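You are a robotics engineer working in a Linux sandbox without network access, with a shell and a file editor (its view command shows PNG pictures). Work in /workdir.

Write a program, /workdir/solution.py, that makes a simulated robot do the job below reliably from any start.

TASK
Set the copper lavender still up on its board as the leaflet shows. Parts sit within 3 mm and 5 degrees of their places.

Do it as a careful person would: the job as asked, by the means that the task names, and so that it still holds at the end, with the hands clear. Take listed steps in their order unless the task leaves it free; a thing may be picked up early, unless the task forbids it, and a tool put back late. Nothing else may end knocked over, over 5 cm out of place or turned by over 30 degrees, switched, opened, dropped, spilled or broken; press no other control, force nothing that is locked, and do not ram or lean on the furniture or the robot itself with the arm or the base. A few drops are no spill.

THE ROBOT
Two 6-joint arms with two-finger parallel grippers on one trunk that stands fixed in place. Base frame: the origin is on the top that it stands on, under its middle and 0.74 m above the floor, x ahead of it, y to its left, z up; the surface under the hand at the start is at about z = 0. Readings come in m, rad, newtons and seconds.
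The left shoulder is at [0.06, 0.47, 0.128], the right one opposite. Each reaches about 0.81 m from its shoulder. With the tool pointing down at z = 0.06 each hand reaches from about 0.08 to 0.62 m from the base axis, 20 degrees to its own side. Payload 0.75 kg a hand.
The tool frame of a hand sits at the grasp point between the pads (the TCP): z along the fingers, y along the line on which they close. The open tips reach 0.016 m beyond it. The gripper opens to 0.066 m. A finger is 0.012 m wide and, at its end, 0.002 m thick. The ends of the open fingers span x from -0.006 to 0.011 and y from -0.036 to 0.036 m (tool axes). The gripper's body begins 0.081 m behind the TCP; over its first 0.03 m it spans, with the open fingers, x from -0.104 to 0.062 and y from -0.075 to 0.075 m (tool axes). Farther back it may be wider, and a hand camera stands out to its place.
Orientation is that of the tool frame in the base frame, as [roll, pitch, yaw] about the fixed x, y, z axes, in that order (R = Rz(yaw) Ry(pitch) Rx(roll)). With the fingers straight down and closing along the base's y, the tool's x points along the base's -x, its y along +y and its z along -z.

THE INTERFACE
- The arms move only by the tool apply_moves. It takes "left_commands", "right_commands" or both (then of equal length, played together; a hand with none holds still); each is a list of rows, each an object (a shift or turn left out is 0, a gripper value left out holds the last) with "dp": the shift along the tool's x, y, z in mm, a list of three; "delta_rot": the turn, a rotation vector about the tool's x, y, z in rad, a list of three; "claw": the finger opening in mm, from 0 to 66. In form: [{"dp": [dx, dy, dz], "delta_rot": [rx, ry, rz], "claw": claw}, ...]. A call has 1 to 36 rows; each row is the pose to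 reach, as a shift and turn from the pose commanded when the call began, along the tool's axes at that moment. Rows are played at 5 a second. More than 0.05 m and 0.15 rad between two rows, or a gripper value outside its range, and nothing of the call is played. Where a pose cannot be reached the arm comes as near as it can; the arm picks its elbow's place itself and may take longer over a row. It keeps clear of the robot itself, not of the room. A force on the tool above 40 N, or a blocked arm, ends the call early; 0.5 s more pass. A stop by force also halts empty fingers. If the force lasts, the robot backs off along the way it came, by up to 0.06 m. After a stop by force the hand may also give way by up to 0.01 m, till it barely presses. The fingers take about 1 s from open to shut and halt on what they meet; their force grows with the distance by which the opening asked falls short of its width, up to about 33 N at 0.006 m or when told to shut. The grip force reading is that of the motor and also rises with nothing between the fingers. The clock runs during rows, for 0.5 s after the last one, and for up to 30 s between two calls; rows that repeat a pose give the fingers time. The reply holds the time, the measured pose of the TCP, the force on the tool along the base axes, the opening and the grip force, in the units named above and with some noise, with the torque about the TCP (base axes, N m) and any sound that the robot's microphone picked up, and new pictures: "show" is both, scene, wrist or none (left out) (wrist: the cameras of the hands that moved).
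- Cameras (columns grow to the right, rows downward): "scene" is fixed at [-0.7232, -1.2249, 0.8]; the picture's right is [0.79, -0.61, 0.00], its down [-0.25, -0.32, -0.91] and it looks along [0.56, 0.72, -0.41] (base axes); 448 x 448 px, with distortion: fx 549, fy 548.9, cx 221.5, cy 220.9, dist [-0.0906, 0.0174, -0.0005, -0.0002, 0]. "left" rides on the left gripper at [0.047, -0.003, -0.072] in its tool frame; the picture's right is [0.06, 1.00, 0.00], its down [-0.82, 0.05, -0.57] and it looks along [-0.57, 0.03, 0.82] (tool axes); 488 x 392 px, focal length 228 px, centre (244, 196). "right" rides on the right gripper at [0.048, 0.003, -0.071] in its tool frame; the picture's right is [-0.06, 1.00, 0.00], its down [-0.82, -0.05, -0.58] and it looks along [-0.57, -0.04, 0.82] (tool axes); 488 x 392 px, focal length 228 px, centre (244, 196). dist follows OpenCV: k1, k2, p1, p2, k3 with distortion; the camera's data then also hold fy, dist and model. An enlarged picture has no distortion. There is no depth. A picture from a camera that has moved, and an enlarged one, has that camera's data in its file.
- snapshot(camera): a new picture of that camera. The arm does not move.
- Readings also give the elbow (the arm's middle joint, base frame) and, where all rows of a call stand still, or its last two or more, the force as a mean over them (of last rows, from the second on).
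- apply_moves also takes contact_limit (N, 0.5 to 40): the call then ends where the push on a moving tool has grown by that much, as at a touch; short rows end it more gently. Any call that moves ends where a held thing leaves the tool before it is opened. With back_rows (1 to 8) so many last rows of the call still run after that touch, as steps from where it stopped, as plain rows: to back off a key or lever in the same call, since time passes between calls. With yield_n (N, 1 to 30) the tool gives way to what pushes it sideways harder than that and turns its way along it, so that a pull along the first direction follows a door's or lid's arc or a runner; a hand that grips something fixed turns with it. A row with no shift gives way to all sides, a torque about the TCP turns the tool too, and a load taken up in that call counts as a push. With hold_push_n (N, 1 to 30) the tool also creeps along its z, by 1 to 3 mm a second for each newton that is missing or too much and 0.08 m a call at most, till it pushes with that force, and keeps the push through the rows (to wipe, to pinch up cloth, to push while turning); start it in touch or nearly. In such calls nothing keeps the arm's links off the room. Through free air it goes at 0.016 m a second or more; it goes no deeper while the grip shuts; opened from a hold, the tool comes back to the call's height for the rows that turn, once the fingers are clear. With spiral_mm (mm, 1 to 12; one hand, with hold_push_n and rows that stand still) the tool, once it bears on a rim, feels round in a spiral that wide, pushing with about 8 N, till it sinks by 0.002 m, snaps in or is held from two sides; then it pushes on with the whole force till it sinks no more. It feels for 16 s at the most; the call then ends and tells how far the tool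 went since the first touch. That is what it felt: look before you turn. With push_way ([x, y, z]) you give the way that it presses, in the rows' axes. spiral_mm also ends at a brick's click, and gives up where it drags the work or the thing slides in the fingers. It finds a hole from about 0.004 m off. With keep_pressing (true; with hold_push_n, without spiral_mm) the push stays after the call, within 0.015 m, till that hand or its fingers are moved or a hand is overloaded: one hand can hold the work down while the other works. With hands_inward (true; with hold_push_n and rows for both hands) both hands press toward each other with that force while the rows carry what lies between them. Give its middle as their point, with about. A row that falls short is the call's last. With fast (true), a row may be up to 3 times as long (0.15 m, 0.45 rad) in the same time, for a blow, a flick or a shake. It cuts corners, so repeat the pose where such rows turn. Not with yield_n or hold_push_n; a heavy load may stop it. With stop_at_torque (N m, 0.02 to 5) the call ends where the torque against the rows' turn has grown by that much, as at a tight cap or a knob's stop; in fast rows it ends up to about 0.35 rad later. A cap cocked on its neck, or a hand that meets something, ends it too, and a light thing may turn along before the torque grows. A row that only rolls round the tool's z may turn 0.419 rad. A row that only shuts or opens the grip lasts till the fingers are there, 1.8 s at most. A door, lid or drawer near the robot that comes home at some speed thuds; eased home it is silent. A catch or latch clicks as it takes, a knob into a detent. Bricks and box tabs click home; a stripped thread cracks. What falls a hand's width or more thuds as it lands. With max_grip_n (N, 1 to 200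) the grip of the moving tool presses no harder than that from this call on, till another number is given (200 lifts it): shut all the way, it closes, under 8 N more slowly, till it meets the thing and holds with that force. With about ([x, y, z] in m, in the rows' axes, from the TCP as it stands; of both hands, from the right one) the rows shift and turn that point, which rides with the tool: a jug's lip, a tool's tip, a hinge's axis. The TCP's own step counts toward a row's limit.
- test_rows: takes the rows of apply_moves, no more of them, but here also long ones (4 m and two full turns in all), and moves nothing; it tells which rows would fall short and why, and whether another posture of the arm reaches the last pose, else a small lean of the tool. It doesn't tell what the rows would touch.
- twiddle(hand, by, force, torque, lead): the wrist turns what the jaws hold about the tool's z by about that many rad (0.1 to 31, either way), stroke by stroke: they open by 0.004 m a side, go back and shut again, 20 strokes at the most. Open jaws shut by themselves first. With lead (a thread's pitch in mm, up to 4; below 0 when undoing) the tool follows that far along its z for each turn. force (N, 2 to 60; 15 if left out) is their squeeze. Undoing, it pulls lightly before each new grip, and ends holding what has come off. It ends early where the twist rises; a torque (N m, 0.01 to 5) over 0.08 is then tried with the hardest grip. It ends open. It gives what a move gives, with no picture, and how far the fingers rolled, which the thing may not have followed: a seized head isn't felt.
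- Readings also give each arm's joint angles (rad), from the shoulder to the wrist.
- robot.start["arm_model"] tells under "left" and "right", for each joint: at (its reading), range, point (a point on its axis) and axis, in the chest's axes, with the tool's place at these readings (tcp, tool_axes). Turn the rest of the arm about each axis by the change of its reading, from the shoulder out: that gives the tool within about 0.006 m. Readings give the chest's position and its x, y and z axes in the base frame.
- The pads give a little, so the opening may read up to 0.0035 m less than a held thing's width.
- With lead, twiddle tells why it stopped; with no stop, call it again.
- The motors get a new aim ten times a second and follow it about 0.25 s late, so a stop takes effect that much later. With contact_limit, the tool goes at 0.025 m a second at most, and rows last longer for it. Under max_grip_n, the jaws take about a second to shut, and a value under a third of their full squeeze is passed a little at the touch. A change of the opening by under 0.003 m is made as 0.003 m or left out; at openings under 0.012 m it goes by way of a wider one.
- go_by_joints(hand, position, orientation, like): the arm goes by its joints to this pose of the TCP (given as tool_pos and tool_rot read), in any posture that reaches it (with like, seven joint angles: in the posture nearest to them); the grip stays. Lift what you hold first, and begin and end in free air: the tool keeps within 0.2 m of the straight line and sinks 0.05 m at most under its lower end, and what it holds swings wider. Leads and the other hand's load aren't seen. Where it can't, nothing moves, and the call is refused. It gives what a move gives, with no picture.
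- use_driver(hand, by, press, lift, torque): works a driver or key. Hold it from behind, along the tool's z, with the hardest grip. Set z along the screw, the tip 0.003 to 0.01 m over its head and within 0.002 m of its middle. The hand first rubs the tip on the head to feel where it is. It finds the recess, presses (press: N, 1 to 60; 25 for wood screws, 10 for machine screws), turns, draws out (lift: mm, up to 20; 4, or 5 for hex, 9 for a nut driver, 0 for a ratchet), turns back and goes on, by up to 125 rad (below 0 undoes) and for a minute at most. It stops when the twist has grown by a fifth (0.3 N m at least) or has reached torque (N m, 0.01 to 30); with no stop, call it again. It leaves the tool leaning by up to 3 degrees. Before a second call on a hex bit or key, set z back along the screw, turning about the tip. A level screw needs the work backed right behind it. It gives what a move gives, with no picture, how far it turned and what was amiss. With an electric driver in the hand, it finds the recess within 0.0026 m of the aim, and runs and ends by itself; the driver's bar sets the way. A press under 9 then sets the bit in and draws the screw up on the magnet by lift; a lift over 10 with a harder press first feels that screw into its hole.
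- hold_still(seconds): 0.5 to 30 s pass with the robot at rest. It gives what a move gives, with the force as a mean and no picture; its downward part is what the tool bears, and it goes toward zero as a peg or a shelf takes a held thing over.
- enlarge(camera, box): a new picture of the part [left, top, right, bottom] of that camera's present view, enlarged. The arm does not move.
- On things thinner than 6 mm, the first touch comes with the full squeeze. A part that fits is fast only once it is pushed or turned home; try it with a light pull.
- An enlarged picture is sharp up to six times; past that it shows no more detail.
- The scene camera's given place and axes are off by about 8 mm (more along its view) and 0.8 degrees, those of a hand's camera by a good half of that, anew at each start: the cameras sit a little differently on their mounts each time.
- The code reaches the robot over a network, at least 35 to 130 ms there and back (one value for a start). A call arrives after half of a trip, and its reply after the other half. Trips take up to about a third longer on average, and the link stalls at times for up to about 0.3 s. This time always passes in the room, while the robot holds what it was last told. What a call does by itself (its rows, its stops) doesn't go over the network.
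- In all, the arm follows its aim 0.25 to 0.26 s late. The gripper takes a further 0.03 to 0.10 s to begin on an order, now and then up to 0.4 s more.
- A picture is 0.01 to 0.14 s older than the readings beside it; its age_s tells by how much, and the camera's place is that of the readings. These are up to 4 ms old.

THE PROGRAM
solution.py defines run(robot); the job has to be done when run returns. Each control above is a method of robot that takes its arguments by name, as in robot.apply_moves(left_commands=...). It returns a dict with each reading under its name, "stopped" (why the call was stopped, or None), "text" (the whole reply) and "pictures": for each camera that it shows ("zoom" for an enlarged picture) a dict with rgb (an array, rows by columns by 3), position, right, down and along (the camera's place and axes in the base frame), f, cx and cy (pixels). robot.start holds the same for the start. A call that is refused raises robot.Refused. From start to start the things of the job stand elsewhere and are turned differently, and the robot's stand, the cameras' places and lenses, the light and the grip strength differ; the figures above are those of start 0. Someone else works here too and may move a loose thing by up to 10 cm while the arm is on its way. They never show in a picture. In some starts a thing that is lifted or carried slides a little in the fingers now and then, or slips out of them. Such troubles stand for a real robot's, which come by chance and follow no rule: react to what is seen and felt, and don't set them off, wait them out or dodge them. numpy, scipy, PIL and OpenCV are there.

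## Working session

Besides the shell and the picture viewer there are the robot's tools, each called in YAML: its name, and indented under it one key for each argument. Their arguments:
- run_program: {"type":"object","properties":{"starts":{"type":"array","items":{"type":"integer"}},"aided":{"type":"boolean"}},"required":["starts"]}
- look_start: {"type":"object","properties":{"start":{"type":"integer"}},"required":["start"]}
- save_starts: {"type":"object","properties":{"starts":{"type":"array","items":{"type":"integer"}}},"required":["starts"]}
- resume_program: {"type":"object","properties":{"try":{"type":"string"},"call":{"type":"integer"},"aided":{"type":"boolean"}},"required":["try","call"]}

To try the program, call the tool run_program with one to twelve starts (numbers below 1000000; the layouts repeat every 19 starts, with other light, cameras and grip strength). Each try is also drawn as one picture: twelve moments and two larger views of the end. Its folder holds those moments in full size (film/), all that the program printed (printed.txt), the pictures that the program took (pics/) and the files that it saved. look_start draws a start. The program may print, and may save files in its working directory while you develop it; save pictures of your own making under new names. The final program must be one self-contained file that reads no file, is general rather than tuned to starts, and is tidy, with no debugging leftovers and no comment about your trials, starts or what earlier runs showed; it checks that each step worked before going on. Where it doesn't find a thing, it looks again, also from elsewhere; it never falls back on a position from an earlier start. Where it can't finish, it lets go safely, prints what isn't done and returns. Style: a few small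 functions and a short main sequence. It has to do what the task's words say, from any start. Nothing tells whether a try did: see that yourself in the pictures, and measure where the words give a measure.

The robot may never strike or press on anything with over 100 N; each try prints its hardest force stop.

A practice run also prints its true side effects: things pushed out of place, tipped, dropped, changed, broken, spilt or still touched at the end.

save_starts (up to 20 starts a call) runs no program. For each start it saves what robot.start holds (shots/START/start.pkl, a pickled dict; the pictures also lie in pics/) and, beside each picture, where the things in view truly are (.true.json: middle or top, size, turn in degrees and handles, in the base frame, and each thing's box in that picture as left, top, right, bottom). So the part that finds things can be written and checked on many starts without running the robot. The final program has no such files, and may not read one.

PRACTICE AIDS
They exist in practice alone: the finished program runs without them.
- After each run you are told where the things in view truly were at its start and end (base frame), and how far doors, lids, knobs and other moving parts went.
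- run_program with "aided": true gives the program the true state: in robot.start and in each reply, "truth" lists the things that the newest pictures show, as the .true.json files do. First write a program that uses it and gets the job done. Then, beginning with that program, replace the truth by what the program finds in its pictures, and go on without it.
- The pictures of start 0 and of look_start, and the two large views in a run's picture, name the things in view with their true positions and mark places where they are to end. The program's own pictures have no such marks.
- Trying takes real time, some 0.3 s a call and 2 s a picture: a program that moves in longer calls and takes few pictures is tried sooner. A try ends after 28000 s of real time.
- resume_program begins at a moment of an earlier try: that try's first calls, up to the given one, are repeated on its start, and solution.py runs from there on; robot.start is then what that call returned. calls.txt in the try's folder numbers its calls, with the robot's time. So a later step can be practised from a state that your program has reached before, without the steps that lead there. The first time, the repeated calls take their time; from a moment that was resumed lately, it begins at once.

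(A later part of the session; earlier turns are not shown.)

```bash
cd /workdir && ls && wc -l src/*.py dev/*.py && cat dev/mk.sh && cat src/a_geo.py src/b_shapes.py
```

```text
dev
pics
runs
shots
solution.py
src
start0
view
   153 src/a_geo.py
    56 src/b_shapes.py
   150 src/c_arm.py
   217 src/d_see.py
    97 src/e_plan.py
   164 src/f_find.py
    21 dev/a1.py
    21 dev/a2.py
    37 dev/a3.py
    46 dev/a4.py
    17 dev/b1.py
    21 dev/b2.py
    17 dev/b3.py
    35 dev/b4.py
   104 dev/ba.py
    31 dev/base.py
    17 dev/cov.py
    33 dev/cov2.py
    45 dev/f1.py
    39 dev/f2.py
    23 dev/kin.py
     7 dev/m2.py
    18 dev/mont.py
    12 dev/mt.py
    10 dev/mz.py
    31 dev/p1.py
    39 dev/p2.py
    52 dev/p3.py
    10 dev/p4.py
    16 dev/pipe1.py
    23 dev/rec.py
    12 dev/rm.py
    41 dev/rp.py
    32 dev/shapes.py
   837 dev/sol.py
    11 dev/t1.py
    16 dev/t2.py
    11 dev/t3.py
    13 dev/t4.py
    79 dev/vis.py
  2614 total
#!/bin/bash
# builds dev/sol.py (clean) and solution.py (clean + optional dev tails)
cd /workdir; cat src/[a-z]_*.py > dev/sol.py; cat dev/sol.py "$@" > solution.py
"""Sets the copper lavender still up on its board. Lengths are in mm, angles in rad.

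Every part has a shape model that is fitted to the edges in the hand cameras' pictures. One
Kalman filter holds the poses of all things together with the errors of both arms and cameras.
While one hand sets a part down, the other hand's camera watches from the side.
"""
import functools
import itertools

import cv2
import numpy as np
from numpy.linalg import inv, norm
from scipy.linalg import block_diag
from scipy.spatial.transform import Rotation

RANDOM = np.random.default_rng(0)
DOWN = np.diag([-1., 1, -1, 1])


class Trouble(Exception):
    """A step did not work."""


# ------------------------------------------------------------------------------------ geometry

def frame(x=0., y=0., z=0., yaw=0., tilt=0., lean=0.):
    pose = np.eye(4)
    pose[:3, :3] = Rotation.from_euler('ZYX', [yaw, -tilt, lean]).as_matrix()
    pose[:3, 3] = x, y, z
    return pose


def rigid(place, axes):
    return np.vstack([np.c_[axes, place], [0, 0, 0, 1]])


def step(twist):
    return rigid(twist[:3], Rotation.from_rotvec(twist[3:]).as_matrix())


def between(a, b):
    """The shift and turn that lead from pose a to pose b, in the axes of a."""
    change = inv(a) @ b
    return np.r_[change[:3, 3], Rotation.from_matrix(change[:3, :3]).as_rotvec()]


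def twists(pose):
    """Columns: the motions that unit shifts along and turns about the pose's own axes make."""
    axes = pose[:3, :3]
    return np.block([[axes, np.cross(pose[:3, 3], axes.T).T], [np.zeros((3, 3)), axes]])


def carry(pose, points):
    return points @ np.swapaxes(pose[..., :3, :3], -1, -2) + pose[..., None, :3, 3]


def unit(vectors):
    return vectors / (norm(vectors, axis=-1, keepdims=True) + 1e-12)


def heading(pose):
    return np.arctan2(pose[1, 0], pose[0, 0])


def wrap(angle):
    return (angle + np.pi) % (2 * np.pi) - np.pi


def chop(corners, spacing):
    """Evenly spaced points along a polyline, and its direction at each."""
    legs = np.diff(corners, axis=0)
    run = np.r_[0, np.cumsum(norm(legs, axis=1))]
    at = np.arange(min(spacing, run[-1]) / 2, run[-1], spacing)
    leg = np.searchsorted(run, at) - 1
    way = unit(legs)[leg]
    return corners[leg] + way * (at - run[leg])[:, None], way


def circle(radius, z, count):
    angle = np.arange(count) * 2 * np.pi / count
    return np.c_[radius * np.cos(angle), radius * np.sin(angle), np.full(count, z)]


# -------------------------------------------------------------------------------------- shapes
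# contour() gives rows of: a point of an edge seen from the eye, its direction, its weight.

class Lathe:
    """A turned solid: (radius, height, how well a crease shows there), up the outside first."""

    def __init__(self, outline, x=0, y=0):
        self.outline, self.at = np.array(outline, float), np.array([x, y, 0.])
        corners = self.outline[:, :2]
        self.radius, self.low, self.high = corners[:, 0].max(), *np.sort(corners[:, 1])[[0, -1]]
        solid = np.zeros((int(8 * (self.high - self.low)) + 16, int(8 * self.radius) + 16), np.uint8)
        cv2.fillPoly(solid, [np.int32((corners - [0, self.low - 1]) * 128)], 1, shift=4)
        self.solid = cv2.erode(solid, np.ones((5, 5))) > 0

    def contour(self, eye, spacing):
        eye = eye - self.at
        far, bearing = np.hypot(*eye[:2]) + 1e-6, np.arctan2(eye[1], eye[0])
        corners = self.outline[:, :2]
        legs = np.roll(corners, -1, 0) - corners
        slope, level = legs[:, 1] * far, legs[:, 0] * (corners[:, 1] - eye[2]) - legs[:, 1] * corners[:, 0]
        rows = [np.zeros((0, 7))]
        for i, (radius, z, crease) in enumerate(self.outline):
            if radius > 0 and crease >= 0:
                points = circle(radius, z, max(10, int(2 * np.pi * radius / spacing)))
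                side = np.cos(np.arctan2(points[:, 1], points[:, 0]) - bearing)
                before, after = (slope[k] * side + level[k] > 0 for k in (i - 1, i))
                convex = legs[i - 1, 0] * legs[i, 1] > legs[i - 1, 1] * legs[i, 0]
                weight = np.where(before != after, convex, crease * before)
                rows.append(np.c_[points, np.cross([0, 0, 1], points), weight][weight > 0])
            if slope[i] > abs(level[i]) and norm(legs[i]) > spacing / 2:
                for angle in bearing + np.arccos(-level[i] / slope[i]) * np.array([-1, 1]):
                    spin = np.array([[np.cos(angle), np.sin(angle), 0], [0, 0, 1]])
                    points, way = chop(np.array([corners[i], corners[i] + legs[i]]) @ spin, spacing)
                    rows.append(np.c_[points, way, np.ones(len(way))])
        return np.vstack(rows) + np.r_[self.at, 0, 0, 0, 0]

    def hides(self, points, eye):
        points, way = points - self.at, unit(eye - points)
        size = np.hypot(self.radius, (self.high - self.low) / 2)
        to_middle = [0, 0, (self.low + self.high) / 2] - points
        along = (to_middle * way).sum(1)
        near = (norm(np.cross(to_middle, way), axis=1) < size) & (along > -size)
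        runs = np.maximum(along[near, None] + np.arange(-size, size, 1.), 0)
        ray = points[near, None] + runs[..., None] * way[near, None]
        rows = np.clip((ray[..., 2] - self.low + 1) * 8 + .5, 0, self.solid.shape[0] - 1)
        columns = np.minimum(np.hypot(ray[..., 0], ray[..., 1]) * 8 + .5, self.solid.shape[1] - 1)
        near[near] = self.solid[rows.astype(int), columns.astype(int)].any(1)
        return near


class Tube:
    """A round tube along a polyline; with no radius, a sharp edge."""

    def __init__(self, corners, radius=0, weight=1):
        self.corners, self.radius, self.weight = np.array(corners, float), radius, weight

    def contour(self, eye, spacing):
        points, way = chop(self.corners, spacing)
        sight = unit(points - eye)
        across = np.cross(way, sight)
        sides = (-self.radius, self.radius) if self.radius else (0,)
        rows = [np.c_[points + side * unit(across), way, np.full(len(way), self.weight)] for side in sides]
        return np.vstack([side[norm(across, axis=1) > .25] for side in rows])

    def hides(self, points, eye):
        if not self.radius:
            return np.zeros(len(points), bool)
        to_axis, way = chop(self.corners, 3)[0] - points[:, None], unit(eye - points)[:, None]
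        along = (to_axis * way).sum(2)
        return ((along > 0) & ((to_axis ** 2).sum(2) - along ** 2 < (.85 * self.radius) ** 2)).any(1)


def rim(outer, bevel, inner, low, high):
    return [(outer, low, .3), (outer, high, 1), (bevel, high, 1), (inner, high - bevel + inner, 1), (inner, low, .3)]


def socket(high):
    return [(8.8, high - 16, 1), (8.8, high, 1), (7.35, high, 1), (5.3, high - 2, 1), (5.3, high - 12, -1), (0, high - 12, 0)]


def spigot(x, collar):
    return Lathe([(0, collar - 11, 0), (4.5, collar - 11, 1), (4.5, collar, 0), (9, collar, .5), (9, collar + 3, 1),
                  (6, collar + 3, 1), (0, collar + 3, 0)], x)


def post(x, high):
    return Lathe([(0, 10, 0), (14, 10, .3), (14, high, .3), (0, high, 0)], x)


def finger(opening, side):
    """Corners of a finger in the tool's frame, those of its tip first."""
    pad = np.array([(7.9, 0, 17.3), (-2, 0, 17.3), (7.9, 1.6, 17.3), (16.7, 21, -26.7), (-25.7, 6.4, -46.7),
                    (24, 8, -45), (24, 30, -45), (22, 8, -72), (22, 32, -72), (-28, 8, -72), (-28, 32, -72)])
    return (pad + [0, opening / 2, 0]) * [1, side, 1]


BOARD_TOP, STOVE_X, STAND_X, FLASK_X = 14.5, -95, 45, 117.2
SCREWS = np.array([(x, y, BOARD_TOP + .5) for x in (-149, 149) for y in (-49, 49)])
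PIPE_LINE = [(-70, 0, 92), (-70, 0, 118), (-68.5, 0, 124), (-64, 0, 128.5), (-58, 0, 130), (-52, 0, 128.7), (59, 0, 79),
             (65, 0, 75), (68.7, 0, 69.5), (70, 0, 62), (70, 0, 32)]
SHAPES = dict(
    board=[*(Lathe([(0, BOARD_TOP, 0), (3.8, BOARD_TOP, 1), (3.8, z, 0), (0, z, 0)], x, y) for x, y, z in SCREWS),
           Lathe(rim(44.1, 42, 41, BOARD_TOP, 18.5), STOVE_X), Lathe(rim(25.6, 23.8, 23, BOARD_TOP, 17.5), STOVE_X),
           Lathe(rim(25, 22.8, 21.8, BOARD_TOP, 19.5), FLASK_X), Lathe(rim(41, 36.9, 35.6, 62.8, 73.7), STAND_X),
           Lathe([(0, BOARD_TOP, 0), (34, BOARD_TOP, .3), (34, 20.5, .3), (17.5, 20.5, 0), (17.5, 55, 0), (39.2, 55, .3),
                  (39.2, 62.8, -1), (0, 62.8, 0)], STAND_X),
           Tube([(-160, -60, 13.5), (160, -60, 13.5), (160, 60, 13.5), (-160, 60, 13.5), (-160, -60, 13.5)], weight=.2)],
    burner=[Lathe([(0, 0, 0), (22, 0, 1), (22, 14.1, 0), (21.1, 16, 0), (8, 21.5, .5), (8, 25.5, 1), (3.6, 25.5, 1),
                   (3.6, 31, 0), (0, 31, 0)])],
    ring=[Lathe([(40, 0, 1), (40, 48, 0), (37, 48, 0), (37, 0, 1)])],
    boiler=[Lathe([(0, 0, 0), (35.6, 0, 1), (35.6, 8.4, 0), (42.4, 8.4, 1), (44.3, 14, 0), (45.9, 20, 0), (46, 26, 0),
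                   (44.7, 30, 0), (43.7, 33, 0), (41.8, 36, 0), (28.3, 48.6, 1), (28.3, 64, 1), (27, 64, 1),
                   (25.7, 62.7, 1), (25.7, 48.6, 0), (0, 48.6, -1)])],
    column=[Lathe([(24.2, 0, 1), (24.2, 7.9, 0), (28.5, 7.9, 1), (28.5, 26, .5), (29.2, 29, 0), (28.5, 32, .5),
                   (28.5, 50, 1), (26.8, 50, 1), (25.6, 48.8, 1), (25.6, 10.1, .5), (21.9, 10.1, .5), (21.9, 0, 1)])],
    sieve=[Lathe([(0, 0, 0), (24.2, 0, .5), (24.2, 15, .3), (23, 15, 1), (21, 17.5, -1), (5.9, 19, .5), (5.9, 33, .3),
                  (4.9, 34, 0), (0, 34, 0)])],
    head=[Lathe([(0, 0, 0), (22.5, 0, 1), (24.3, 6, 0), (29.4, 11, 0), (31.7, 16, 0), (32.5, 20, 0), (32, 24, 0),
                 (30.3, 28, 0), (28.1, 31, 0), (24, 34, 0), (16, 38, 0), (11.5, 41, 0), *socket(62)])],
    flask=[Lathe([(0, 0, 0), (21, 0, 1), (21, 19.7, 0), (10.6, 30.8, .5), (10.6, 39, .7), (9.3, 39, .3), (9.3, 30, -1), (0, 30, 0)])],
    cooler=[Lathe([(0, 0, 0), (34, 0, 1), (34, 65, .5), (35, 66.5, 0), (34.5, 67.6, 0), (33.5, 68, 0), (31, 67.4, 1),
                   (31, 40, -1), (0, 40, 0)]), Lathe([(0, 76.5, 0), *socket(92.5)]),
            Tube([(35, 0, 11), (68, 0, 8), (71.5, 0, 6), (72.5, 0, 2)], 3.5)],
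    pipe=[Tube(PIPE_LINE, 6), spigot(-70, 89), spigot(70, 29)],
    holder=[post(-70, 89), post(70, 29)],
    leaflet=[Tube([(90, -210, 177), (0, -210, 1), (0, 210, 1), (90, 210, 177)])], fingers=[])
```

```bash
cd /workdir && cat src/c_arm.py
```

```text
# ---------------------------------------------------------------------------------------- arms

UPPER_ARM, FOREARM, HAND = (59.55, 0, 300), 300, 199.8
LINKS = [frame(), frame(), frame(*UPPER_ARM), frame(z=FOREARM), frame(), frame()]
JOINT_AXES = [5, 4, 4, 5, 4, 5]
JOINT_LOW, JOINT_HIGH = np.array([-2.9, -1.2, .6, -1.5, .3, -2.8]), np.array([2.9, 1.14, 2.9, 1.5, 2.12, 2.8])
LENS = frame(47, 0, -72)
PAD_X, TIP_Z = 3, 17
HAND_BALLS = np.array([*((0, y, -100, 20) for y in range(-66, 67, 22)), (-84, -12, -122, 35), (-84, 12, -122, 35),
                       (-45, 0, -122, 20), (50, 0, -84, 14), (0, 0, -130, 32), (0, 0, -165, 35), (0, 0, -HAND, 42)])


def pack(vectors):
    """Tool poses for rows of x, y, z, yaw, tilt, lean."""
    poses = np.tile(np.eye(4), (len(vectors), 1, 1))
    poses[:, :3, :3] = Rotation.from_euler('ZYX', vectors[:, 3:] * [1, -1, 1]).as_matrix()
    poses[:, :3, 3] = vectors[:, :3]
    return poses @ DOWN


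def gravity(q):
    """How hard the arm's own weight bends shoulder, elbow and wrist, as three columns."""
    moments = np.array([1.2, .9, .25]) * np.sin(np.cumsum(q[[1, 2, 4]]) + [.2, 0, 0])
    return np.eye(6)[:, [1, 2, 4]] * np.cumsum(moments[::-1])[::-1]


class Arm:
    """One arm: its readings, the errors in them, and moves that allow for its friction."""

    def __init__(self, robot, side, slot):
        self.robot, self.side, self.slot = robot, side, slot
        self.sign = 1 if side == 'left' else -1
        self.shoulder = np.array([60, 470. * self.sign, 128])
        self.errors = np.zeros(15)
        self.friction = np.array([[-3, 2, 0, -2, -6, -4], [3, 36, 17, 2, 6, 4]]) / 1000
        self.read(robot.start)
        self.aim, self.lag, self.last_seen = self.reading, np.zeros(6), self.q

    def read(self, reply):
        self.reply = reply
        self.reading = rigid(np.array(reply[self.side + '_tool_pos']) * 1000,
                             Rotation.from_euler('xyz', reply[self.side + '_tool_rot']).as_matrix())
        self.q = self.solve(self.reading[None])[0]
        self.opening = reply[self.side + '_gripper_width'] * 1000

    def chain(self, q):
        """The frames of the six joints and of the tool."""
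        frames = [frame(*self.shoulder)]
        for link, axis, angle in zip(LINKS, JOINT_AXES, q):
            frames.append(frames[-1] @ link @ step(np.eye(6)[axis] * angle))
        return frames[1:] + [frames[-1] @ frame(z=HAND)]

    def solve(self, poses):
        wrist = poses[:, :3, 3] - HAND * poses[:, :3, 2] - self.shoulder
        waist, out, far = np.arctan2(wrist[:, 1], wrist[:, 0]), norm(wrist[:, :2], axis=1), norm(wrist, axis=1)
        length, crook = norm(UPPER_ARM), np.arctan2(UPPER_ARM[0], UPPER_ARM[2])
        cosine = (length ** 2 + far ** 2 - FOREARM ** 2) / (2 * length * far)
        upper = np.arctan2(out, wrist[:, 2]) - np.arccos(np.clip(cosine, -1, 1))
        fore = np.arctan2(out - length * np.sin(upper), wrist[:, 2] - length * np.cos(upper))
        rest = Rotation.from_euler('ZY', np.c_[waist, fore]).inv() * Rotation.from_matrix(poses[:, :3, :3])
        return np.c_[waist, upper - crook, fore - upper + crook, rest.as_euler('ZYZ')]

    def slack(self, poses):
        """How far each pose keeps the joints from the ends of their ranges."""
        q = self.solve(poses)
        return np.minimum(q - JOINT_LOW, JOINT_HIGH - q).min(1)

    def misreading(self, q):
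        return self.errors[:6] + gravity(q) @ self.errors[6:9]

    def tool(self, q=None):
        q = self.q if q is None else q
        return self.chain(q + self.misreading(q))[-1]

    def spread(self, q, size):
        """How the tool's pose depends on the filter's state."""
        frames = self.chain(q + self.misreading(q))
        joints = np.array([twists(pose)[:, axis] for pose, axis in zip(frames, JOINT_AXES)]).T
        result = np.zeros((6, size))
        result[:, self.slot[:9]] = np.c_[joints, joints @ gravity(q)]
        return result

    def unpack(self, pose):
        """x, y, z, yaw, tilt, lean of a tool pose, the yaw counted from the arm's own direction."""
        ahead = np.arctan2(*(pose[:3, 3] - self.shoulder)[1::-1])
        yaw, pitch, lean = Rotation.from_matrix((pose @ DOWN)[:3, :3]).as_euler('ZYX')
        return np.r_[pose[:3, 3], ahead + wrap(yaw - ahead), -pitch, lean]

    def balls(self, poses, opening=None):
        """Balls (x, y, z, radius) that cover the hand, the forearm and, given an opening, the fingers."""
        local = HAND_BALLS
        for up in (3, 10, 19, 30, 44, 60) if opening is not None else ():
            size = 1.5 + up / 6
            local = np.vstack([local, [(PAD_X + x * (3.5 + up / 5), y * (opening / 2 + size), TIP_Z - up, size + up / 20)
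                                       for x in (-1, 1) for y in (-1, 1)]])
        q = self.solve(poses)
        elbow = self.shoulder + Rotation.from_euler('ZY', q[:, :2]).apply(UPPER_ARM)
        wrist = poses[:, :3, 3] - HAND * poses[:, :3, 2]
        forearm = wrist[:, None] + (elbow - wrist)[:, None] * np.linspace(.15, 1, 7)[:, None]
        radii = np.tile(np.r_[local[:, 3], [38] * 7], (len(poses), 1))
        return np.dstack([np.hstack([carry(poses, local[:, :3]), forearm]), radii])

    def play(self, aims, claw=None):
        """Sends poses, as the robot reads them, in calls of at most 36 rows."""
        rows = []
        for aim in aims:
            last = rows[-1] if rows else self.aim
            change = between(last, aim)
            count = int(max(norm(change[:3]) / 45, norm(change[3:]) / .135)) + 1
            rows += [last @ step(change * (k + 1) / count) for k in range(count)]
        for first in range(0, len(rows), 36):
            changes = [between(self.aim, row).tolist() for row in rows[first:first + 36]]
            grip = {} if claw is None else {'claw': float(claw)}
            commands = [{'dp': change[:3], 'delta_rot': change[3:], **grip} for change in changes]
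            self.read(self.robot.apply_moves(**{self.side + '_commands': commands}))
            self.aim = self.reading if self.reply['stopped'] else rows[first:first + 36][-1]
            if self.reply['stopped']:
                self.lag = np.zeros(6)
                raise Trouble(f'the {self.side} arm was stopped: {self.reply["stopped"]}')

    def steer(self, path, free=True):
        """Follows joint readings. Each joint is led by the amount that friction holds it back."""
        aims, last, way = [], self.q, np.zeros(6)
        for q in path:
            way = np.where(abs(q - last) > 2e-4, np.sign(q - last), way)
            self.lag = np.choose(np.int32(way), [self.friction.mean(0), *self.friction], mode='wrap')
            if not aims:
                aims.append(self.chain(last - self.lag)[-1])
            aims.append(self.chain(q - self.lag)[-1])
            last = q
        self.play(aims + aims[-1:] * 2)
        if free:
            self.friction += .6 * np.clip(self.q - last, -.008, .008) * np.array([way > 0, way < 0])

    def readings_for(self, poses):
        return [q - self.misreading(q - self.misreading(q)) for q in self.solve(poses)]

    def line(self, corners, spacing):
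        """Tool poses on straight lines through the corners; a turn counts as 250 mm per rad."""
        scale = np.array([1, 1, 1, 250, 250, 250])
        vectors = [np.linspace(a, b, int(norm((b - a) * scale) / spacing) + 2)[1:] for a, b in zip(corners, corners[1:])]
        return pack(np.vstack(vectors))

    def glide(self, goal, spacing=8, free=True):
        self.steer(self.readings_for(self.line([self.unpack(self.tool()), self.unpack(goal)], spacing)), free)

    def grip(self, opening):
        self.play([self.aim] * 4, claw=opening)
```

```bash
cd /workdir && cat src/d_see.py
```

```text
# -------------------------------------------------------------------------------------- seeing

def camera_pose(picture):
    axes = Rotation.from_matrix(np.array([picture[key] for key in ('right', 'down', 'along')]).T)
    return rigid(np.array(picture['position']) * 1000, axes.as_matrix())


class View:
    """A picture from a hand's camera, with the robot's own parts masked out."""

    def __init__(self, picture, arm, other):
        self.arm, self.q, self.rgb = arm, arm.q, picture['rgb']
        self.focal, self.centre = picture['f'], np.array([picture['cx'], picture['cy']]) - .5
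        self.mount = inv(arm.reading @ LENS) @ camera_pose(picture)
        self.lab = cv2.GaussianBlur(cv2.cvtColor(np.float32(self.rgb) / 255, cv2.COLOR_RGB2Lab), (0, 0), .6)
        self.hands = [(hand, hand.q, hand.opening) for hand in (arm, other)]

    def lens(self, q=None):
        return self.arm.tool(self.q if q is None else q) @ LENS @ step(self.arm.errors[9:])

    def camera(self, q=None):
        return self.lens(q) @ self.mount

    def pixels(self, local):
        return local[..., :2] / np.maximum(local[..., 2:], 5) * self.focal + self.centre

    def clear(self):
        """1 where nothing of the robot is in the way."""
        mask, inward = np.ones(self.rgb.shape[:2], np.uint8), inv(self.camera())
        for hand, q, opening in self.hands:
            tool = hand.tool(q)
            for side in (-1, 1):
                corners = carry(inward @ tool, finger(opening, side))
                if hand is self.arm or corners[:, 2].min() > 20:
                    hull = cv2.convexHull(np.int32(self.pixels(corners)))
                    cv2.fillConvexPoly(mask, hull, 0)
                    cv2.polylines(mask, [hull], True, 0, 5 + int(2 * self.focal / max(corners[0, 2], 80)))
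            for ball in hand.balls(tool[None])[0] if hand is not self.arm else ():
                centre = carry(inward, ball[None, :3])[0]
                if centre[2] > 1.5 * ball[3]:
                    size = ball[3] * self.focal * norm(centre) / centre[2] ** 2
                    cv2.circle(mask, np.int32(self.pixels(centre)).tolist(), int(size), 0, -1)
        return mask

    def edges(self, pixels, normals, reach):
        """The six strongest edges across each point, within its reach: offsets and strengths."""
        run = np.arange(-np.ceil(reach.max()) - 1, np.ceil(reach.max()) + 1.1, .5)
        profile = 0
        for aside in (-1.5, 0, 1.5):
            grid = np.float32((pixels + aside * normals[:, ::-1] * [1, -1])[:, None] + run[:, None] * normals[:, None])
            profile += cv2.remap(self.lab, grid, None, cv2.INTER_CUBIC, borderMode=cv2.BORDER_REPLICATE) / 3
        slope = norm(profile[:, 2:] - profile[:, :-2], axis=2)
        left, middle, right = slope[:, :-2], slope[:, 1:-1], slope[:, 2:]
        peak = (middle > left) & (middle >= right) & (abs(run[2:-2]) <= reach[:, None])
        offsets = run[2:-2] + .25 * peak * (left - right) / np.minimum(left - 2 * middle + right, -1e-6)
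        best = np.argsort(-middle * peak, axis=1)[:, :6]
        strength = np.take_along_axis(middle * peak, best, 1)
        return np.take_along_axis(offsets, best, 1), strength ** 2 / (strength ** 2 + 2.5 ** 2) * (1 + strength / 20) ** .5


class Thing:
    """A thing's shape and pose; while it is held, the pose is counted from the tool."""

    def __init__(self, name, pieces, slot):
        self.name, self.pieces, self.slot = name, pieces, slot
        self.pose, self.hand = None, None

    def place(self):
        return self.hand.tool() @ self.pose if self.hand else self.pose


def match(gains, offsets, strength, noise, start, reach, tries, scatter):
    """The state, in standard deviations, that lays the most contour points on edges."""
    basis = np.linalg.svd(gains, full_matrices=False)[2][:24]
    gains, states = gains @ basis.T, start @ basis.T + RANDOM.normal(size=(tries, len(basis))) * scatter * (np.arange(tries) > 0)[:, None]
    for shrink in .65 ** np.arange(10):
        width = .8 ** 2 + (reach * shrink) ** 2
        pull = strength * np.exp(-(offsets - (states @ gains.T)[..., None]) ** 2 / (2 * width[:, None]))
        total = pull.sum(2) + 1e-9
        weight = total / (total + .25) / (noise * width / .8 ** 2)
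        normal = np.eye(len(basis)) + (gains.T * weight[:, None]) @ gains
        states = np.linalg.solve(normal, ((weight * (pull * offsets).sum(2) / total) @ gains)[..., None])[..., 0]
    best = np.argmax(np.log1p(total / .25) @ (.8 ** 2 / noise) - (states ** 2).sum(1) / 2)
    return states[best] @ basis, weight[best], np.minimum(pull[best].max(1) / .5, 1)


class Belief:
    """A Kalman filter over the errors of the arms and the poses of the things."""

    def __init__(self, robot):
        self.arms = [Arm(robot, side, np.arange(15) + 15 * k) for k, side in enumerate(('left', 'right'))]
        self.things = {name: Thing(name, pieces, np.arange(6) + 30 + 6 * k) for k, (name, pieces) in enumerate(SHAPES.items())}
        self.size = 30 + 6 * len(SHAPES)
        self.doubt = np.zeros((self.size, self.size))
        self.first_views = {arm: View(robot.start['pictures'][arm.side], arm, self.other(arm)) for arm in self.arms}
        self.views = []
        self.forget()

    def forget(self):
        self.doubt[:] = 0
        for thing in self.things.values():
            thing.pose = None
        for arm in self.arms:
            arm.errors = np.zeros(15)
            self.loosen(arm, [.02, .01, .01, .045, .035, .04] + [.003] * 3 + [4.5] * 3 + [.006] * 3)

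    def other(self, arm):
        return self.arms[arm is self.arms[0]]

    def loosen(self, item, sigmas, axes=None):
        root = np.diag(sigmas) if axes is None else twists(axes) @ np.diag(sigmas)
        self.doubt[np.ix_(item.slot[:len(root)], item.slot[:len(root)])] += root @ root.T

    def put(self, thing, pose, sigmas, hand=None, base=None):
        """Gives a thing a new pose; on a base, it shares the doubt about the base's pose."""
        thing.pose, thing.hand = pose, hand
        link = np.eye(self.size)
        link[thing.slot] = 0
        if base:
            link[np.ix_(thing.slot, base.slot)] = twists(inv(pose) @ base.pose)
        self.doubt = link @ self.doubt @ link.T
        self.loosen(thing, sigmas)

    def shift(self, change):
        for arm in self.arms:
            arm.errors = arm.errors + change[arm.slot]
        for thing in self.things.values():
            if thing.pose is not None:
                thing.pose = thing.pose @ step(change[thing.slot])

    def look(self, arm, at=None, size=0):
        """A picture from the hand's camera, enlarged round a place if one is given."""
        if at is None:
            return View(arm.robot.snapshot(camera=arm.side)['pictures'][arm.side], arm, self.other(arm))
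        wide = self.first_views[arm]
        local = carry(inv(wide.camera(arm.q)), at[None])[0]
        full = np.array(wide.rgb.shape[1::-1])
        half = full / 2 * np.clip(size * wide.focal / local[2] / full[1], 1 / 6, 1)
        middle = np.clip(wide.pixels(local), half, full - half)
        box = np.int32(np.round(np.r_[middle - half, middle + half])).tolist()
        return View(arm.robot.enlarge(camera=arm.side, box=box)['pictures']['zoom'], arm, self.other(arm))

    def visible(self, view, thing, clear):
        """The thing's contour points that the view can show, in the base frame."""
        camera, pose = view.camera(), thing.place()
        eye = carry(inv(pose), camera[None, :3, 3])[0]
        rows = np.vstack([piece.contour(eye, 6 * norm(eye) / view.focal) for piece in thing.pieces])
        rows = np.c_[carry(pose, rows[:, :3]), rows[:, 3:6] @ pose[:3, :3].T, rows[:, 6]]
        pixels = np.float32(view.pixels(carry(inv(camera), rows[:, :3])))
        if clear is not None and len(rows):
            rows = rows[cv2.remap(clear, pixels[None], None, cv2.INTER_NEAREST)[0] > 0]
        for other in self.things.values():
            if other.pose is not None and clear is not None:
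                inward = inv(other.place())
                for piece in other.pieces:
                    rows = rows[~piece.hides(carry(inward, rows[:, :3]), carry(inward, camera[None, :3, 3])[0])]
        return rows

    def gains(self, view, thing, points, normals):
        """How far the points move along their normals in the picture as the state changes."""
        camera = view.camera()
        local = carry(inv(camera), points)
        pull = np.c_[normals, -(normals * local[:, :2]).sum(1) / local[:, 2]] * view.focal / local[:, 2:] @ camera[:3, :3].T
        motion = -view.arm.spread(view.q, self.size)
        motion[:, view.arm.slot[9:]] -= twists(view.lens())
        motion[:, thing.slot] += twists(thing.place())
        if thing.hand:
            motion += thing.hand.spread(thing.hand.q, self.size)
        swelling = .003 * (pull * (points - points.mean(0))).sum(1)
        return np.c_[pull, np.cross(points, pull)] @ motion, swelling, view.focal / local[:, 2]

    def measure(self, view, thing, clear, root, blur):
        """The thing's contour in one view: gains, edges near it, noise and search widths."""
        rows = self.visible(view, thing, clear)
        if len(rows) < 8:
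            return None
        inward = inv(view.camera())
        pixels = view.pixels(carry(inward, rows[:, :3]))
        normals = unit(view.pixels(carry(inward, rows[:, :3] + .01 * unit(rows[:, 3:6]))) - pixels)[:, ::-1] * [1, -1]
        gains, swelling, scale = self.gains(view, thing, rows[:, :3], normals)
        reach = np.minimum(norm(gains @ root, axis=1) * blur, 20) + .5
        noise = (.4 ** 2 + (.12 * scale) ** 2) * max(1, len(rows) / 40) / rows[:, 6]
        return gains @ root, swelling, *view.edges(pixels, normals, 2.5 * reach + 2), noise, reach, rows[:, 6]

    def root(self):
        scale = np.sqrt(np.diag(self.doubt)) + 1e-12
        values, vectors = np.linalg.eigh(self.doubt / scale / scale[:, None])
        return scale[:, None] * vectors[:, values > 1e-9] * np.sqrt(values[values > 1e-9])

    def fit(self, views, things, needed=.5, masked=True, tries=32):
        """Fits things to the views. Gives the share of contour found; keeps the result if that is enough."""
        for arm, q in [(view.arm, view.q) for view in views] + [(thing.hand, thing.hand.q) for thing in things if thing.hand]:
            self.loosen(arm, [min(.003 * norm(q - arm.last_seen), .0012)] * 6)
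            arm.last_seen = q
        root = self.root()
        masks = [cv2.erode(view.clear, np.ones((5, 5)), borderValue=0) if masked else None for view in views]
        state, share = np.zeros(root.shape[1]), 0
        for blur, tries in ((1, tries), (.25, 8), (.04, 1)):
            found = [self.measure(view, thing, mask, root, blur) for view, mask in zip(views, masks) for thing in things]
            found = [one for one in found if one]
            if not found:
                share = 0
                break
            gains, _, offsets, strength, noise, reach, worth = (np.concatenate(column) for column in zip(*found))
            offsets = offsets + (gains @ state)[:, None]
            gains = np.c_[gains, block_diag(*(one[1][:, None] for one in found))]
            new, weight, hits = match(gains, offsets, strength, noise, np.r_[state, [0] * len(found)], reach / 2, tries, blur)
            self.shift(root @ (new[:len(state)] - state))
            state, share = new[:len(state)], np.average(hits, weights=worth)
        if share < needed:
            self.shift(-root @ state)
        else:
            self.doubt = root @ inv(np.eye(gains.shape[1]) + gains.T * weight @ gains)[:len(state), :len(state)] @ root.T
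        return share
```

```bash
cd /workdir && cat src/e_plan.py src/f_find.py
```

```text
# ------------------------------------------------------------------------------ keeping clear
# Obstacles are upright cylinders: x, y, radius, bottom, top.

FIXTURES = [(0, 0, 1e4, -1e3, 0), (0, 0, 45, 0, 40), (0, 0, 25, 0, 900),
            *((60, y, radius, 0, high) for y in (-470, 470) for radius, high in ((105, 25), (65, 170)))]
UNSEEN = [(0, 0, 1e4, 0, 140), (900, 0, 340, 0, 270)]
BULK = dict(
    board=[*((x, y, 38, 0, 19) for x in range(-132, 133, 44) for y in (-30, 30)), (STAND_X, 0, 41, 0, 74)],
    burner=[(0, 0, 22, 0, 31)], ring=[(0, 0, 40, 0, 48)], boiler=[(0, 0, 46, 0, 42), (0, 0, 29, 0, 64)],
    column=[(0, 0, 29, 0, 50)], sieve=[(0, 0, 24, 0, 19), (0, 0, 6, 0, 34)], head=[(0, 0, 33, 0, 38), (0, 0, 10, 0, 62)],
    flask=[(0, 0, 21, 0, 28), (0, 0, 11, 0, 39)], cooler=[(0, 0, 35, 0, 70), (0, 0, 9, 0, 93), (50, 0, 8, 0, 15), (68, 0, 8, 0, 12)],
    pipe=[(-70, 0, 9, 78, 136), (70, 0, 9, 18, 80), *((x, 0, 9, 94 - .45 * x, 115 - .45 * x) for x in range(-50, 60, 20))],
    holder=[*((x, 0, 36, 0, 10) for x in (-70, -25, 25, 70)), (-70, 0, 14, 0, 89), (70, 0, 14, 0, 29)],
    leaflet=[(x + 25, y, 25, 0, min(2 * x + 50, 270)) for x in range(0, 150, 24) for y in range(-200, 201, 25)])


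def bulk(name, pose):
    local = np.array(BULK[name], float)
    places = carry(pose, np.c_[local[:, :2], local[:, 3]])
    return np.c_[places[:, :2], local[:, 2], places[:, 2], places[:, 2] + local[:, 4] - local[:, 3]]


def load_balls(name):
    """Small balls round the lower and upper rims of a part's bulk."""
    return np.vstack([np.c_[circle(radius - 3, z, 8) + [x, y, 0], [3] * 8]
                      for x, y, radius, low, high in BULK[name] for z in (low + 3, high - 3)])


def gaps(balls, posts):
    """For each pose's balls, the smallest distance to an obstacle."""
    low, high = balls[..., :2].min((0, 1)) - 110, balls[..., :2].max((0, 1)) + 110
    posts = posts[((posts[:, :2] + posts[:, 2:3] > low) & (posts[:, :2] - posts[:, 2:3] < high)).all(1)]
    x, y, z, radius = np.float32(np.moveaxis(balls, -1, 0)[..., None])
    posts = np.float32(posts)
    aside = np.sqrt((x - posts[:, 0]) ** 2 + (y - posts[:, 1]) ** 2) - posts[:, 2]
    above = np.maximum(posts[:, 3] - z, z - posts[:, 4])
    apart = np.sqrt(np.maximum(aside, 0) ** 2 + np.maximum(above, 0) ** 2) + np.minimum(np.maximum(aside, above), 0)
    return (apart - radius).min((1, 2), initial=60)


def obstacles(world, arm=None, without=()):
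    """All that stands about; given an arm, the other arm too."""
    posts = [FIXTURES] + [UNSEEN] * (world.things['leaflet'].pose is None)
    posts += [bulk(name, thing.place()) for name, thing in world.things.items()
              if thing.pose is not None and name not in without and not (arm and thing.hand is arm)]
    if arm:
        other = world.other(arm)
        x, y, z, radius = other.balls(other.tool()[None], other.opening)[0].T
        posts.append(np.c_[x, y, radius, z - radius, z + radius])
    return np.vstack(posts)


def travel(world, arm, goal):
    """Takes the hand, and what it holds, to a pose by a short way that keeps clear of everything."""
    posts, start, end = obstacles(world, arm), arm.unpack(arm.tool()), arm.unpack(goal)
    held = [thing for thing in world.things.values() if thing.hand is arm]

    def room(poses):
        balls = [arm.balls(poses, arm.opening)]
        for thing in held:
            local = load_balls(thing.name)
            balls.append(np.dstack([carry(poses @ thing.pose, local[:, :3]), np.tile(local[:, 3], (len(poses), 1))]))
        return gaps(np.hstack(balls), posts)

    ends = pack(np.array([start, end]))
    end_room, least_slack = room(ends), min(0, *arm.slack(ends)) - .04
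    for corners in routes(start, end):
        poses = arm.line(corners, 20)
        away = norm(poses[:, None, :3, 3] - ends[:, :3, 3], axis=2)
        needed = np.minimum((end_room - 2 + .25 * away).min(1), 20)
        if arm.slack(poses).min() >= least_slack and (room(poses) >= needed).all():
            return arm.steer(arm.readings_for(arm.line(corners, 22 if held else 32)))
    raise Trouble(f'the {arm.side} hand has no clear way')


def routes(start, end):
    """Ways from one pose to another, as lists of corners, the plainest first."""
    yield [start, end]
    heights = max(start[2], end[2]) + np.array([0, 15, 30, 50, 75, 105, 140])
    for high in heights:
        yield [start, np.r_[start[:2], high, start[3:]], np.r_[end[:2], high, end[3:]], end]
    for tries in range(500):
        middle = start + (end - start) * np.r_[[RANDOM.random()] * 3, RANDOM.random(), [.5] * 2]
        middle[:3] += RANDOM.normal(size=3) * (40 + tries / 4) * [1, 1, .3] + [0, 0, RANDOM.choice(heights) - middle[2]]
        up_start, up_end = (np.eye(6)[2] * RANDOM.random() * max(middle[2] - pose[2], 0) for pose in (start, end))
        yield [start, start + up_start, middle, end + up_end, end]


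def post_of(arm, x, y, z, yaw, tilt):
    """A tool pose given for the left arm, in degrees, and mirrored for the right one."""
    return frame(x, y * arm.sign, z, np.radians(yaw) * arm.sign, np.radians(tilt)) @ DOWN


def park(world, arm):
    travel(world, arm, post_of(arm, 300, 430, 290, -10, 0))


# ------------------------------------------------------------------------------------- finding

CELL = 5
GRID = np.stack(np.meshgrid(np.arange(-100, 801, CELL), np.arange(-650, 651, CELL), indexing='ij'), -1)
LEVELS = np.array([4, 14, 24, 34, 44, 58, 72, 86, 100, 114, 128])
COLOURS = dict(board='yellow', leaflet='white', pipe='copper', cooler='copper', boiler='copper', column='copper',
               head='copper', spout='copper', ring='black', burner='yellow', sieve='purple', flask='blue')


def on_grid(view, image, z):
    """What the picture shows of each grid cell at a height."""
    pixels = view.pixels(carry(inv(view.camera()), np.dstack([GRID, np.full(GRID.shape[:2], z)])))
    return cv2.remap(image, np.float32(pixels), None, cv2.INTER_LINEAR)


def colour_maps(view):
    """Which pixels have which colour, judged against the colour of the table."""
    tones, clear = np.log(np.float32(cv2.GaussianBlur(view.rgb, (0, 0), .7)) + 8), view.clear
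    table = (on_grid(view, clear, 0) > 0) & (abs(GRID - [350, 0]) < [300, 550]).all(2)
    red, green, blue = np.moveaxis(tones - np.median(on_grid(view, tones, 0)[table], 0), 2, 0)
    warm, deep = red - green, green - blue
    black = (np.maximum(red, blue) < -.85) & (deep < .7)
    copper = (warm > .4 - .27 * np.exp(-1.8 * np.maximum(deep, 0))) & (deep > -.2) & ((red > -.85) | (warm > .45))
    maps = dict(copper=copper, black=black & ~copper, yellow=(deep > .22) & ~copper & ~black,
                purple=(deep < -.42) & (warm > -.12), blue=(warm < -.24) & (deep < -.22),
                white=(deep < -.11) & (abs(warm + .12) < .12) & (blue > .1))
    return {name: np.float32(mask * clear) for name, mask in {**maps, 'seen': 1}.items()}


def colour_space(views):
    """For each colour, the share of the views that show it in each cell of the space over the table."""
    sums = {}
    for view in views:
        maps = colour_maps(view)
        image = np.dstack(list(maps.values()))
        nearness = (400 / np.maximum(norm(GRID - view.camera()[:2, 3], axis=2), 400)) ** 4
        cells = np.array([np.dstack([on_grid(view, image[..., k:k + 4].copy(), z) for k in (0, 4)]) for z in LEVELS])
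        for k, name in enumerate(maps):
            sums[name] = sums.get(name, 0) + cells[..., k] * np.float32(nearness)
    return {name: (cells / (sums['seen'] + .1)) ** 2 for name, cells in sums.items()}


@functools.cache
def template(name):
    """Points where a thing's colour should show and, in a second list, points just beyond it."""
    box = np.array(list(itertools.product(np.arange(-234, 236, 4.), np.arange(-234, 236, 4.), LEVELS)))
    x, y, z = box.T
    if name == 'board':
        beyond = np.where(z == 14, np.maximum(abs(x) - 160, abs(y) - 60), np.inf)
    elif name == 'leaflet':
        beyond = np.where((z == 4) & (x < 30), np.maximum(-x, abs(y) - 210), np.inf)
    elif name == 'spout':
        beyond = np.where((x > 40) & (x < 74) & (z < 20), abs(y) - 3.5, np.inf)
    elif name == 'pipe':
        beyond = np.full(len(box), np.inf)
        beyond[abs(y) < 24] = norm(box[abs(y) < 24, None] - chop(np.array(PIPE_LINE), 3)[0], axis=2).min(1) - 5
    else:
        radii, heights = np.array(OUTLINES[name]).T
        beyond = np.hypot(x, y) - np.interp(z, heights, radii, left=-20, right=-20)
    return box[(beyond < 0) & (beyond > (-7 if name in ('ring', 'column') else -99))], box[(beyond > 4) & (beyond < 18)]


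OUTLINES = dict(cooler=[(34, 0), (34, 64)], boiler=[(36, 0), (46, 22), (42, 36), (28, 49), (28, 64)],
                column=[(28, 0), (28, 50)], head=[(23, 0), (32, 18), (28, 31), (9, 45)], ring=[(40, 0), (40, 48)],
                burner=[(22, 0), (22, 15), (8, 25)], sieve=[(23, 10), (22, 20)], flask=[(21, 0), (21, 20), (10, 31), (10, 39)])


def candidates(space, name, yaws):
    """Scores of a thing standing in each grid cell, and the best yaw there."""
    inside, outside = template(name)
    points = np.vstack([inside, outside])
    weights = np.r_[np.full(len(inside), 1 / len(inside)), np.full(len(outside), -1 / len(outside))]
    half = int(norm(points[:, :2], axis=1).max() / CELL) + 1
    scores = []
    for yaw in yaws:
        cells = np.int32(np.round(carry(frame(yaw=yaw), points)[:, :2] / CELL)) + half
        kernels = np.zeros((len(LEVELS), 2 * half + 1, 2 * half + 1), np.float32)
        np.add.at(kernels, (np.searchsorted(LEVELS, points[:, 2]), *cells.T), weights)
        scores.append(sum(cv2.filter2D(level, -1, kernel, borderType=cv2.BORDER_CONSTANT)
                          for level, kernel in zip(space[COLOURS[name]], kernels) if kernel.any()))
    return np.max(scores, 0), np.array(yaws)[np.argmax(scores, 0)]


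def best_pose(scores, yaws):
    cell = np.unravel_index(scores.argmax(), scores.shape)
    return scores[cell], frame(*GRID[cell], 0, yaws[cell])


def sight_fingers(world, view):
    """Finds out from the edges of its own fingers how a camera sits on the hand."""
    fingers = world.things['fingers']
    corners = [finger(view.hands[0][2], side) for side in (-1, 1)]
    fingers.pieces = [Tube(one[pair]) for one in corners for pair in ([0, 1], [2, 3], [1, 4])]
    now, view.arm.q = view.arm.q, view.q
    world.put(fingers, np.eye(4), [.1] * 3 + [.001] * 3, view.arm)
    share = world.fit([view], [fingers], .85, masked=False, tries=100)
    fingers.pose, fingers.hand, view.arm.q = None, None, now
    return share >= .85


def calibrate(world, views):
    """Finds the board and, from it and the fingers, the errors of both arms and cameras."""
    board = world.things['board']
    for first in views:
        world.forget()
        if not all(any(sight_fingers(world, view) for view in views if view.arm is arm) for arm in world.arms):
            raise Trouble('a camera does not show its fingers')
        guess = best_pose(*candidates(colour_space([first]), 'board', np.radians(np.arange(0, 180, 3))))[1]
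        shares = []
        for yaw in (0, np.pi):
            world.put(board, guess @ frame(yaw=yaw), [6, 6, 0, 0, 0, .04])
            shares.append(world.fit([first], [board], needed=2))
        world.put(board, guess @ frame(yaw=np.pi * np.argmax(shares)), [100, 100, 0, 0, 0, .3])
        left = [first] + [view for view in views if view is not first]
        for _ in range(2):
            left = [view for view in left if world.fit([view], [board], .75, tries=200) < .75]
        if all(sum(view.arm is arm for view in left) <= 1 for arm in world.arms):
            return
    raise Trouble('the board was not found')


def free_cells(world, without):
    """The grid cells in which no other thing stands."""
    free = np.ones(GRID.shape[:2], np.uint8)
    for x, y, radius, low, _ in obstacles(world, without=without):
        if 0 <= low + 1 < 30 and radius < 200:
            cv2.circle(free, np.int32(((x, y) - GRID[0, 0]) / CELL + .5)[::-1].tolist(), int((radius + 14) / CELL), 0, -1)
    return free


def showing(views, place):
    """The three nearest views that show a place."""
    def shows(view):
        column, row = np.int32(view.pixels(carry(inv(view.camera()), place[None]))[0])
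        clear = view.clear
        return 5 < row < len(clear) - 5 and 5 < column < clear.shape[1] - 5 and clear[row, column]
    return [view for view in sorted(views, key=lambda view: norm(view.camera()[:3, 3] - place)) if shows(view)][:3]


def locate(world, views, space, name):
    """Finds a thing by its colour and size, then makes sure by its edges."""
    thing, turns = world.things[name], dict(pipe=range(0, 360, 5), leaflet=range(-60, 61, 3)).get(name, [0])
    scores, yaws = candidates(space, name, np.radians(turns))
    if name == 'cooler':
        yaws = candidates(space, 'spout', np.radians(range(0, 360, 4)))[1]
    thing.pose = None
    scores *= free_cells(world, ('holder',) * (name == 'pipe'))
    sigmas, needed = ([12, 12, .2, .002, .01, .05], .6) if name == 'leaflet' else ([4, 4, .2, .002, .002, .06], .76)
    trials = []
    while len(trials) < 5 and scores.max() > .1 and not (trials and max(trials)[0] > .88):
        score,pose = best_pose(scores, yaws)
        near = showing(views, pose[:3, 3] + [0, 0, 20])
        world.put(thing, pose, sigmas, base=world.things['board'])
        trials.append((world.fit(near, [thing], needed=2), len(trials), pose, near))
        world.log.append((name,round(float(score),2),round(float(trials[-1][0]),2)))
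        scores *= norm(GRID - pose[:2, 3], axis=2) > 35
    if trials:
        world.put(thing, max(trials)[2], sigmas, base=world.things['board'])
        if world.fit(max(trials)[3], [thing], needed) >= needed:
            return True
    thing.pose = None
    return False
```

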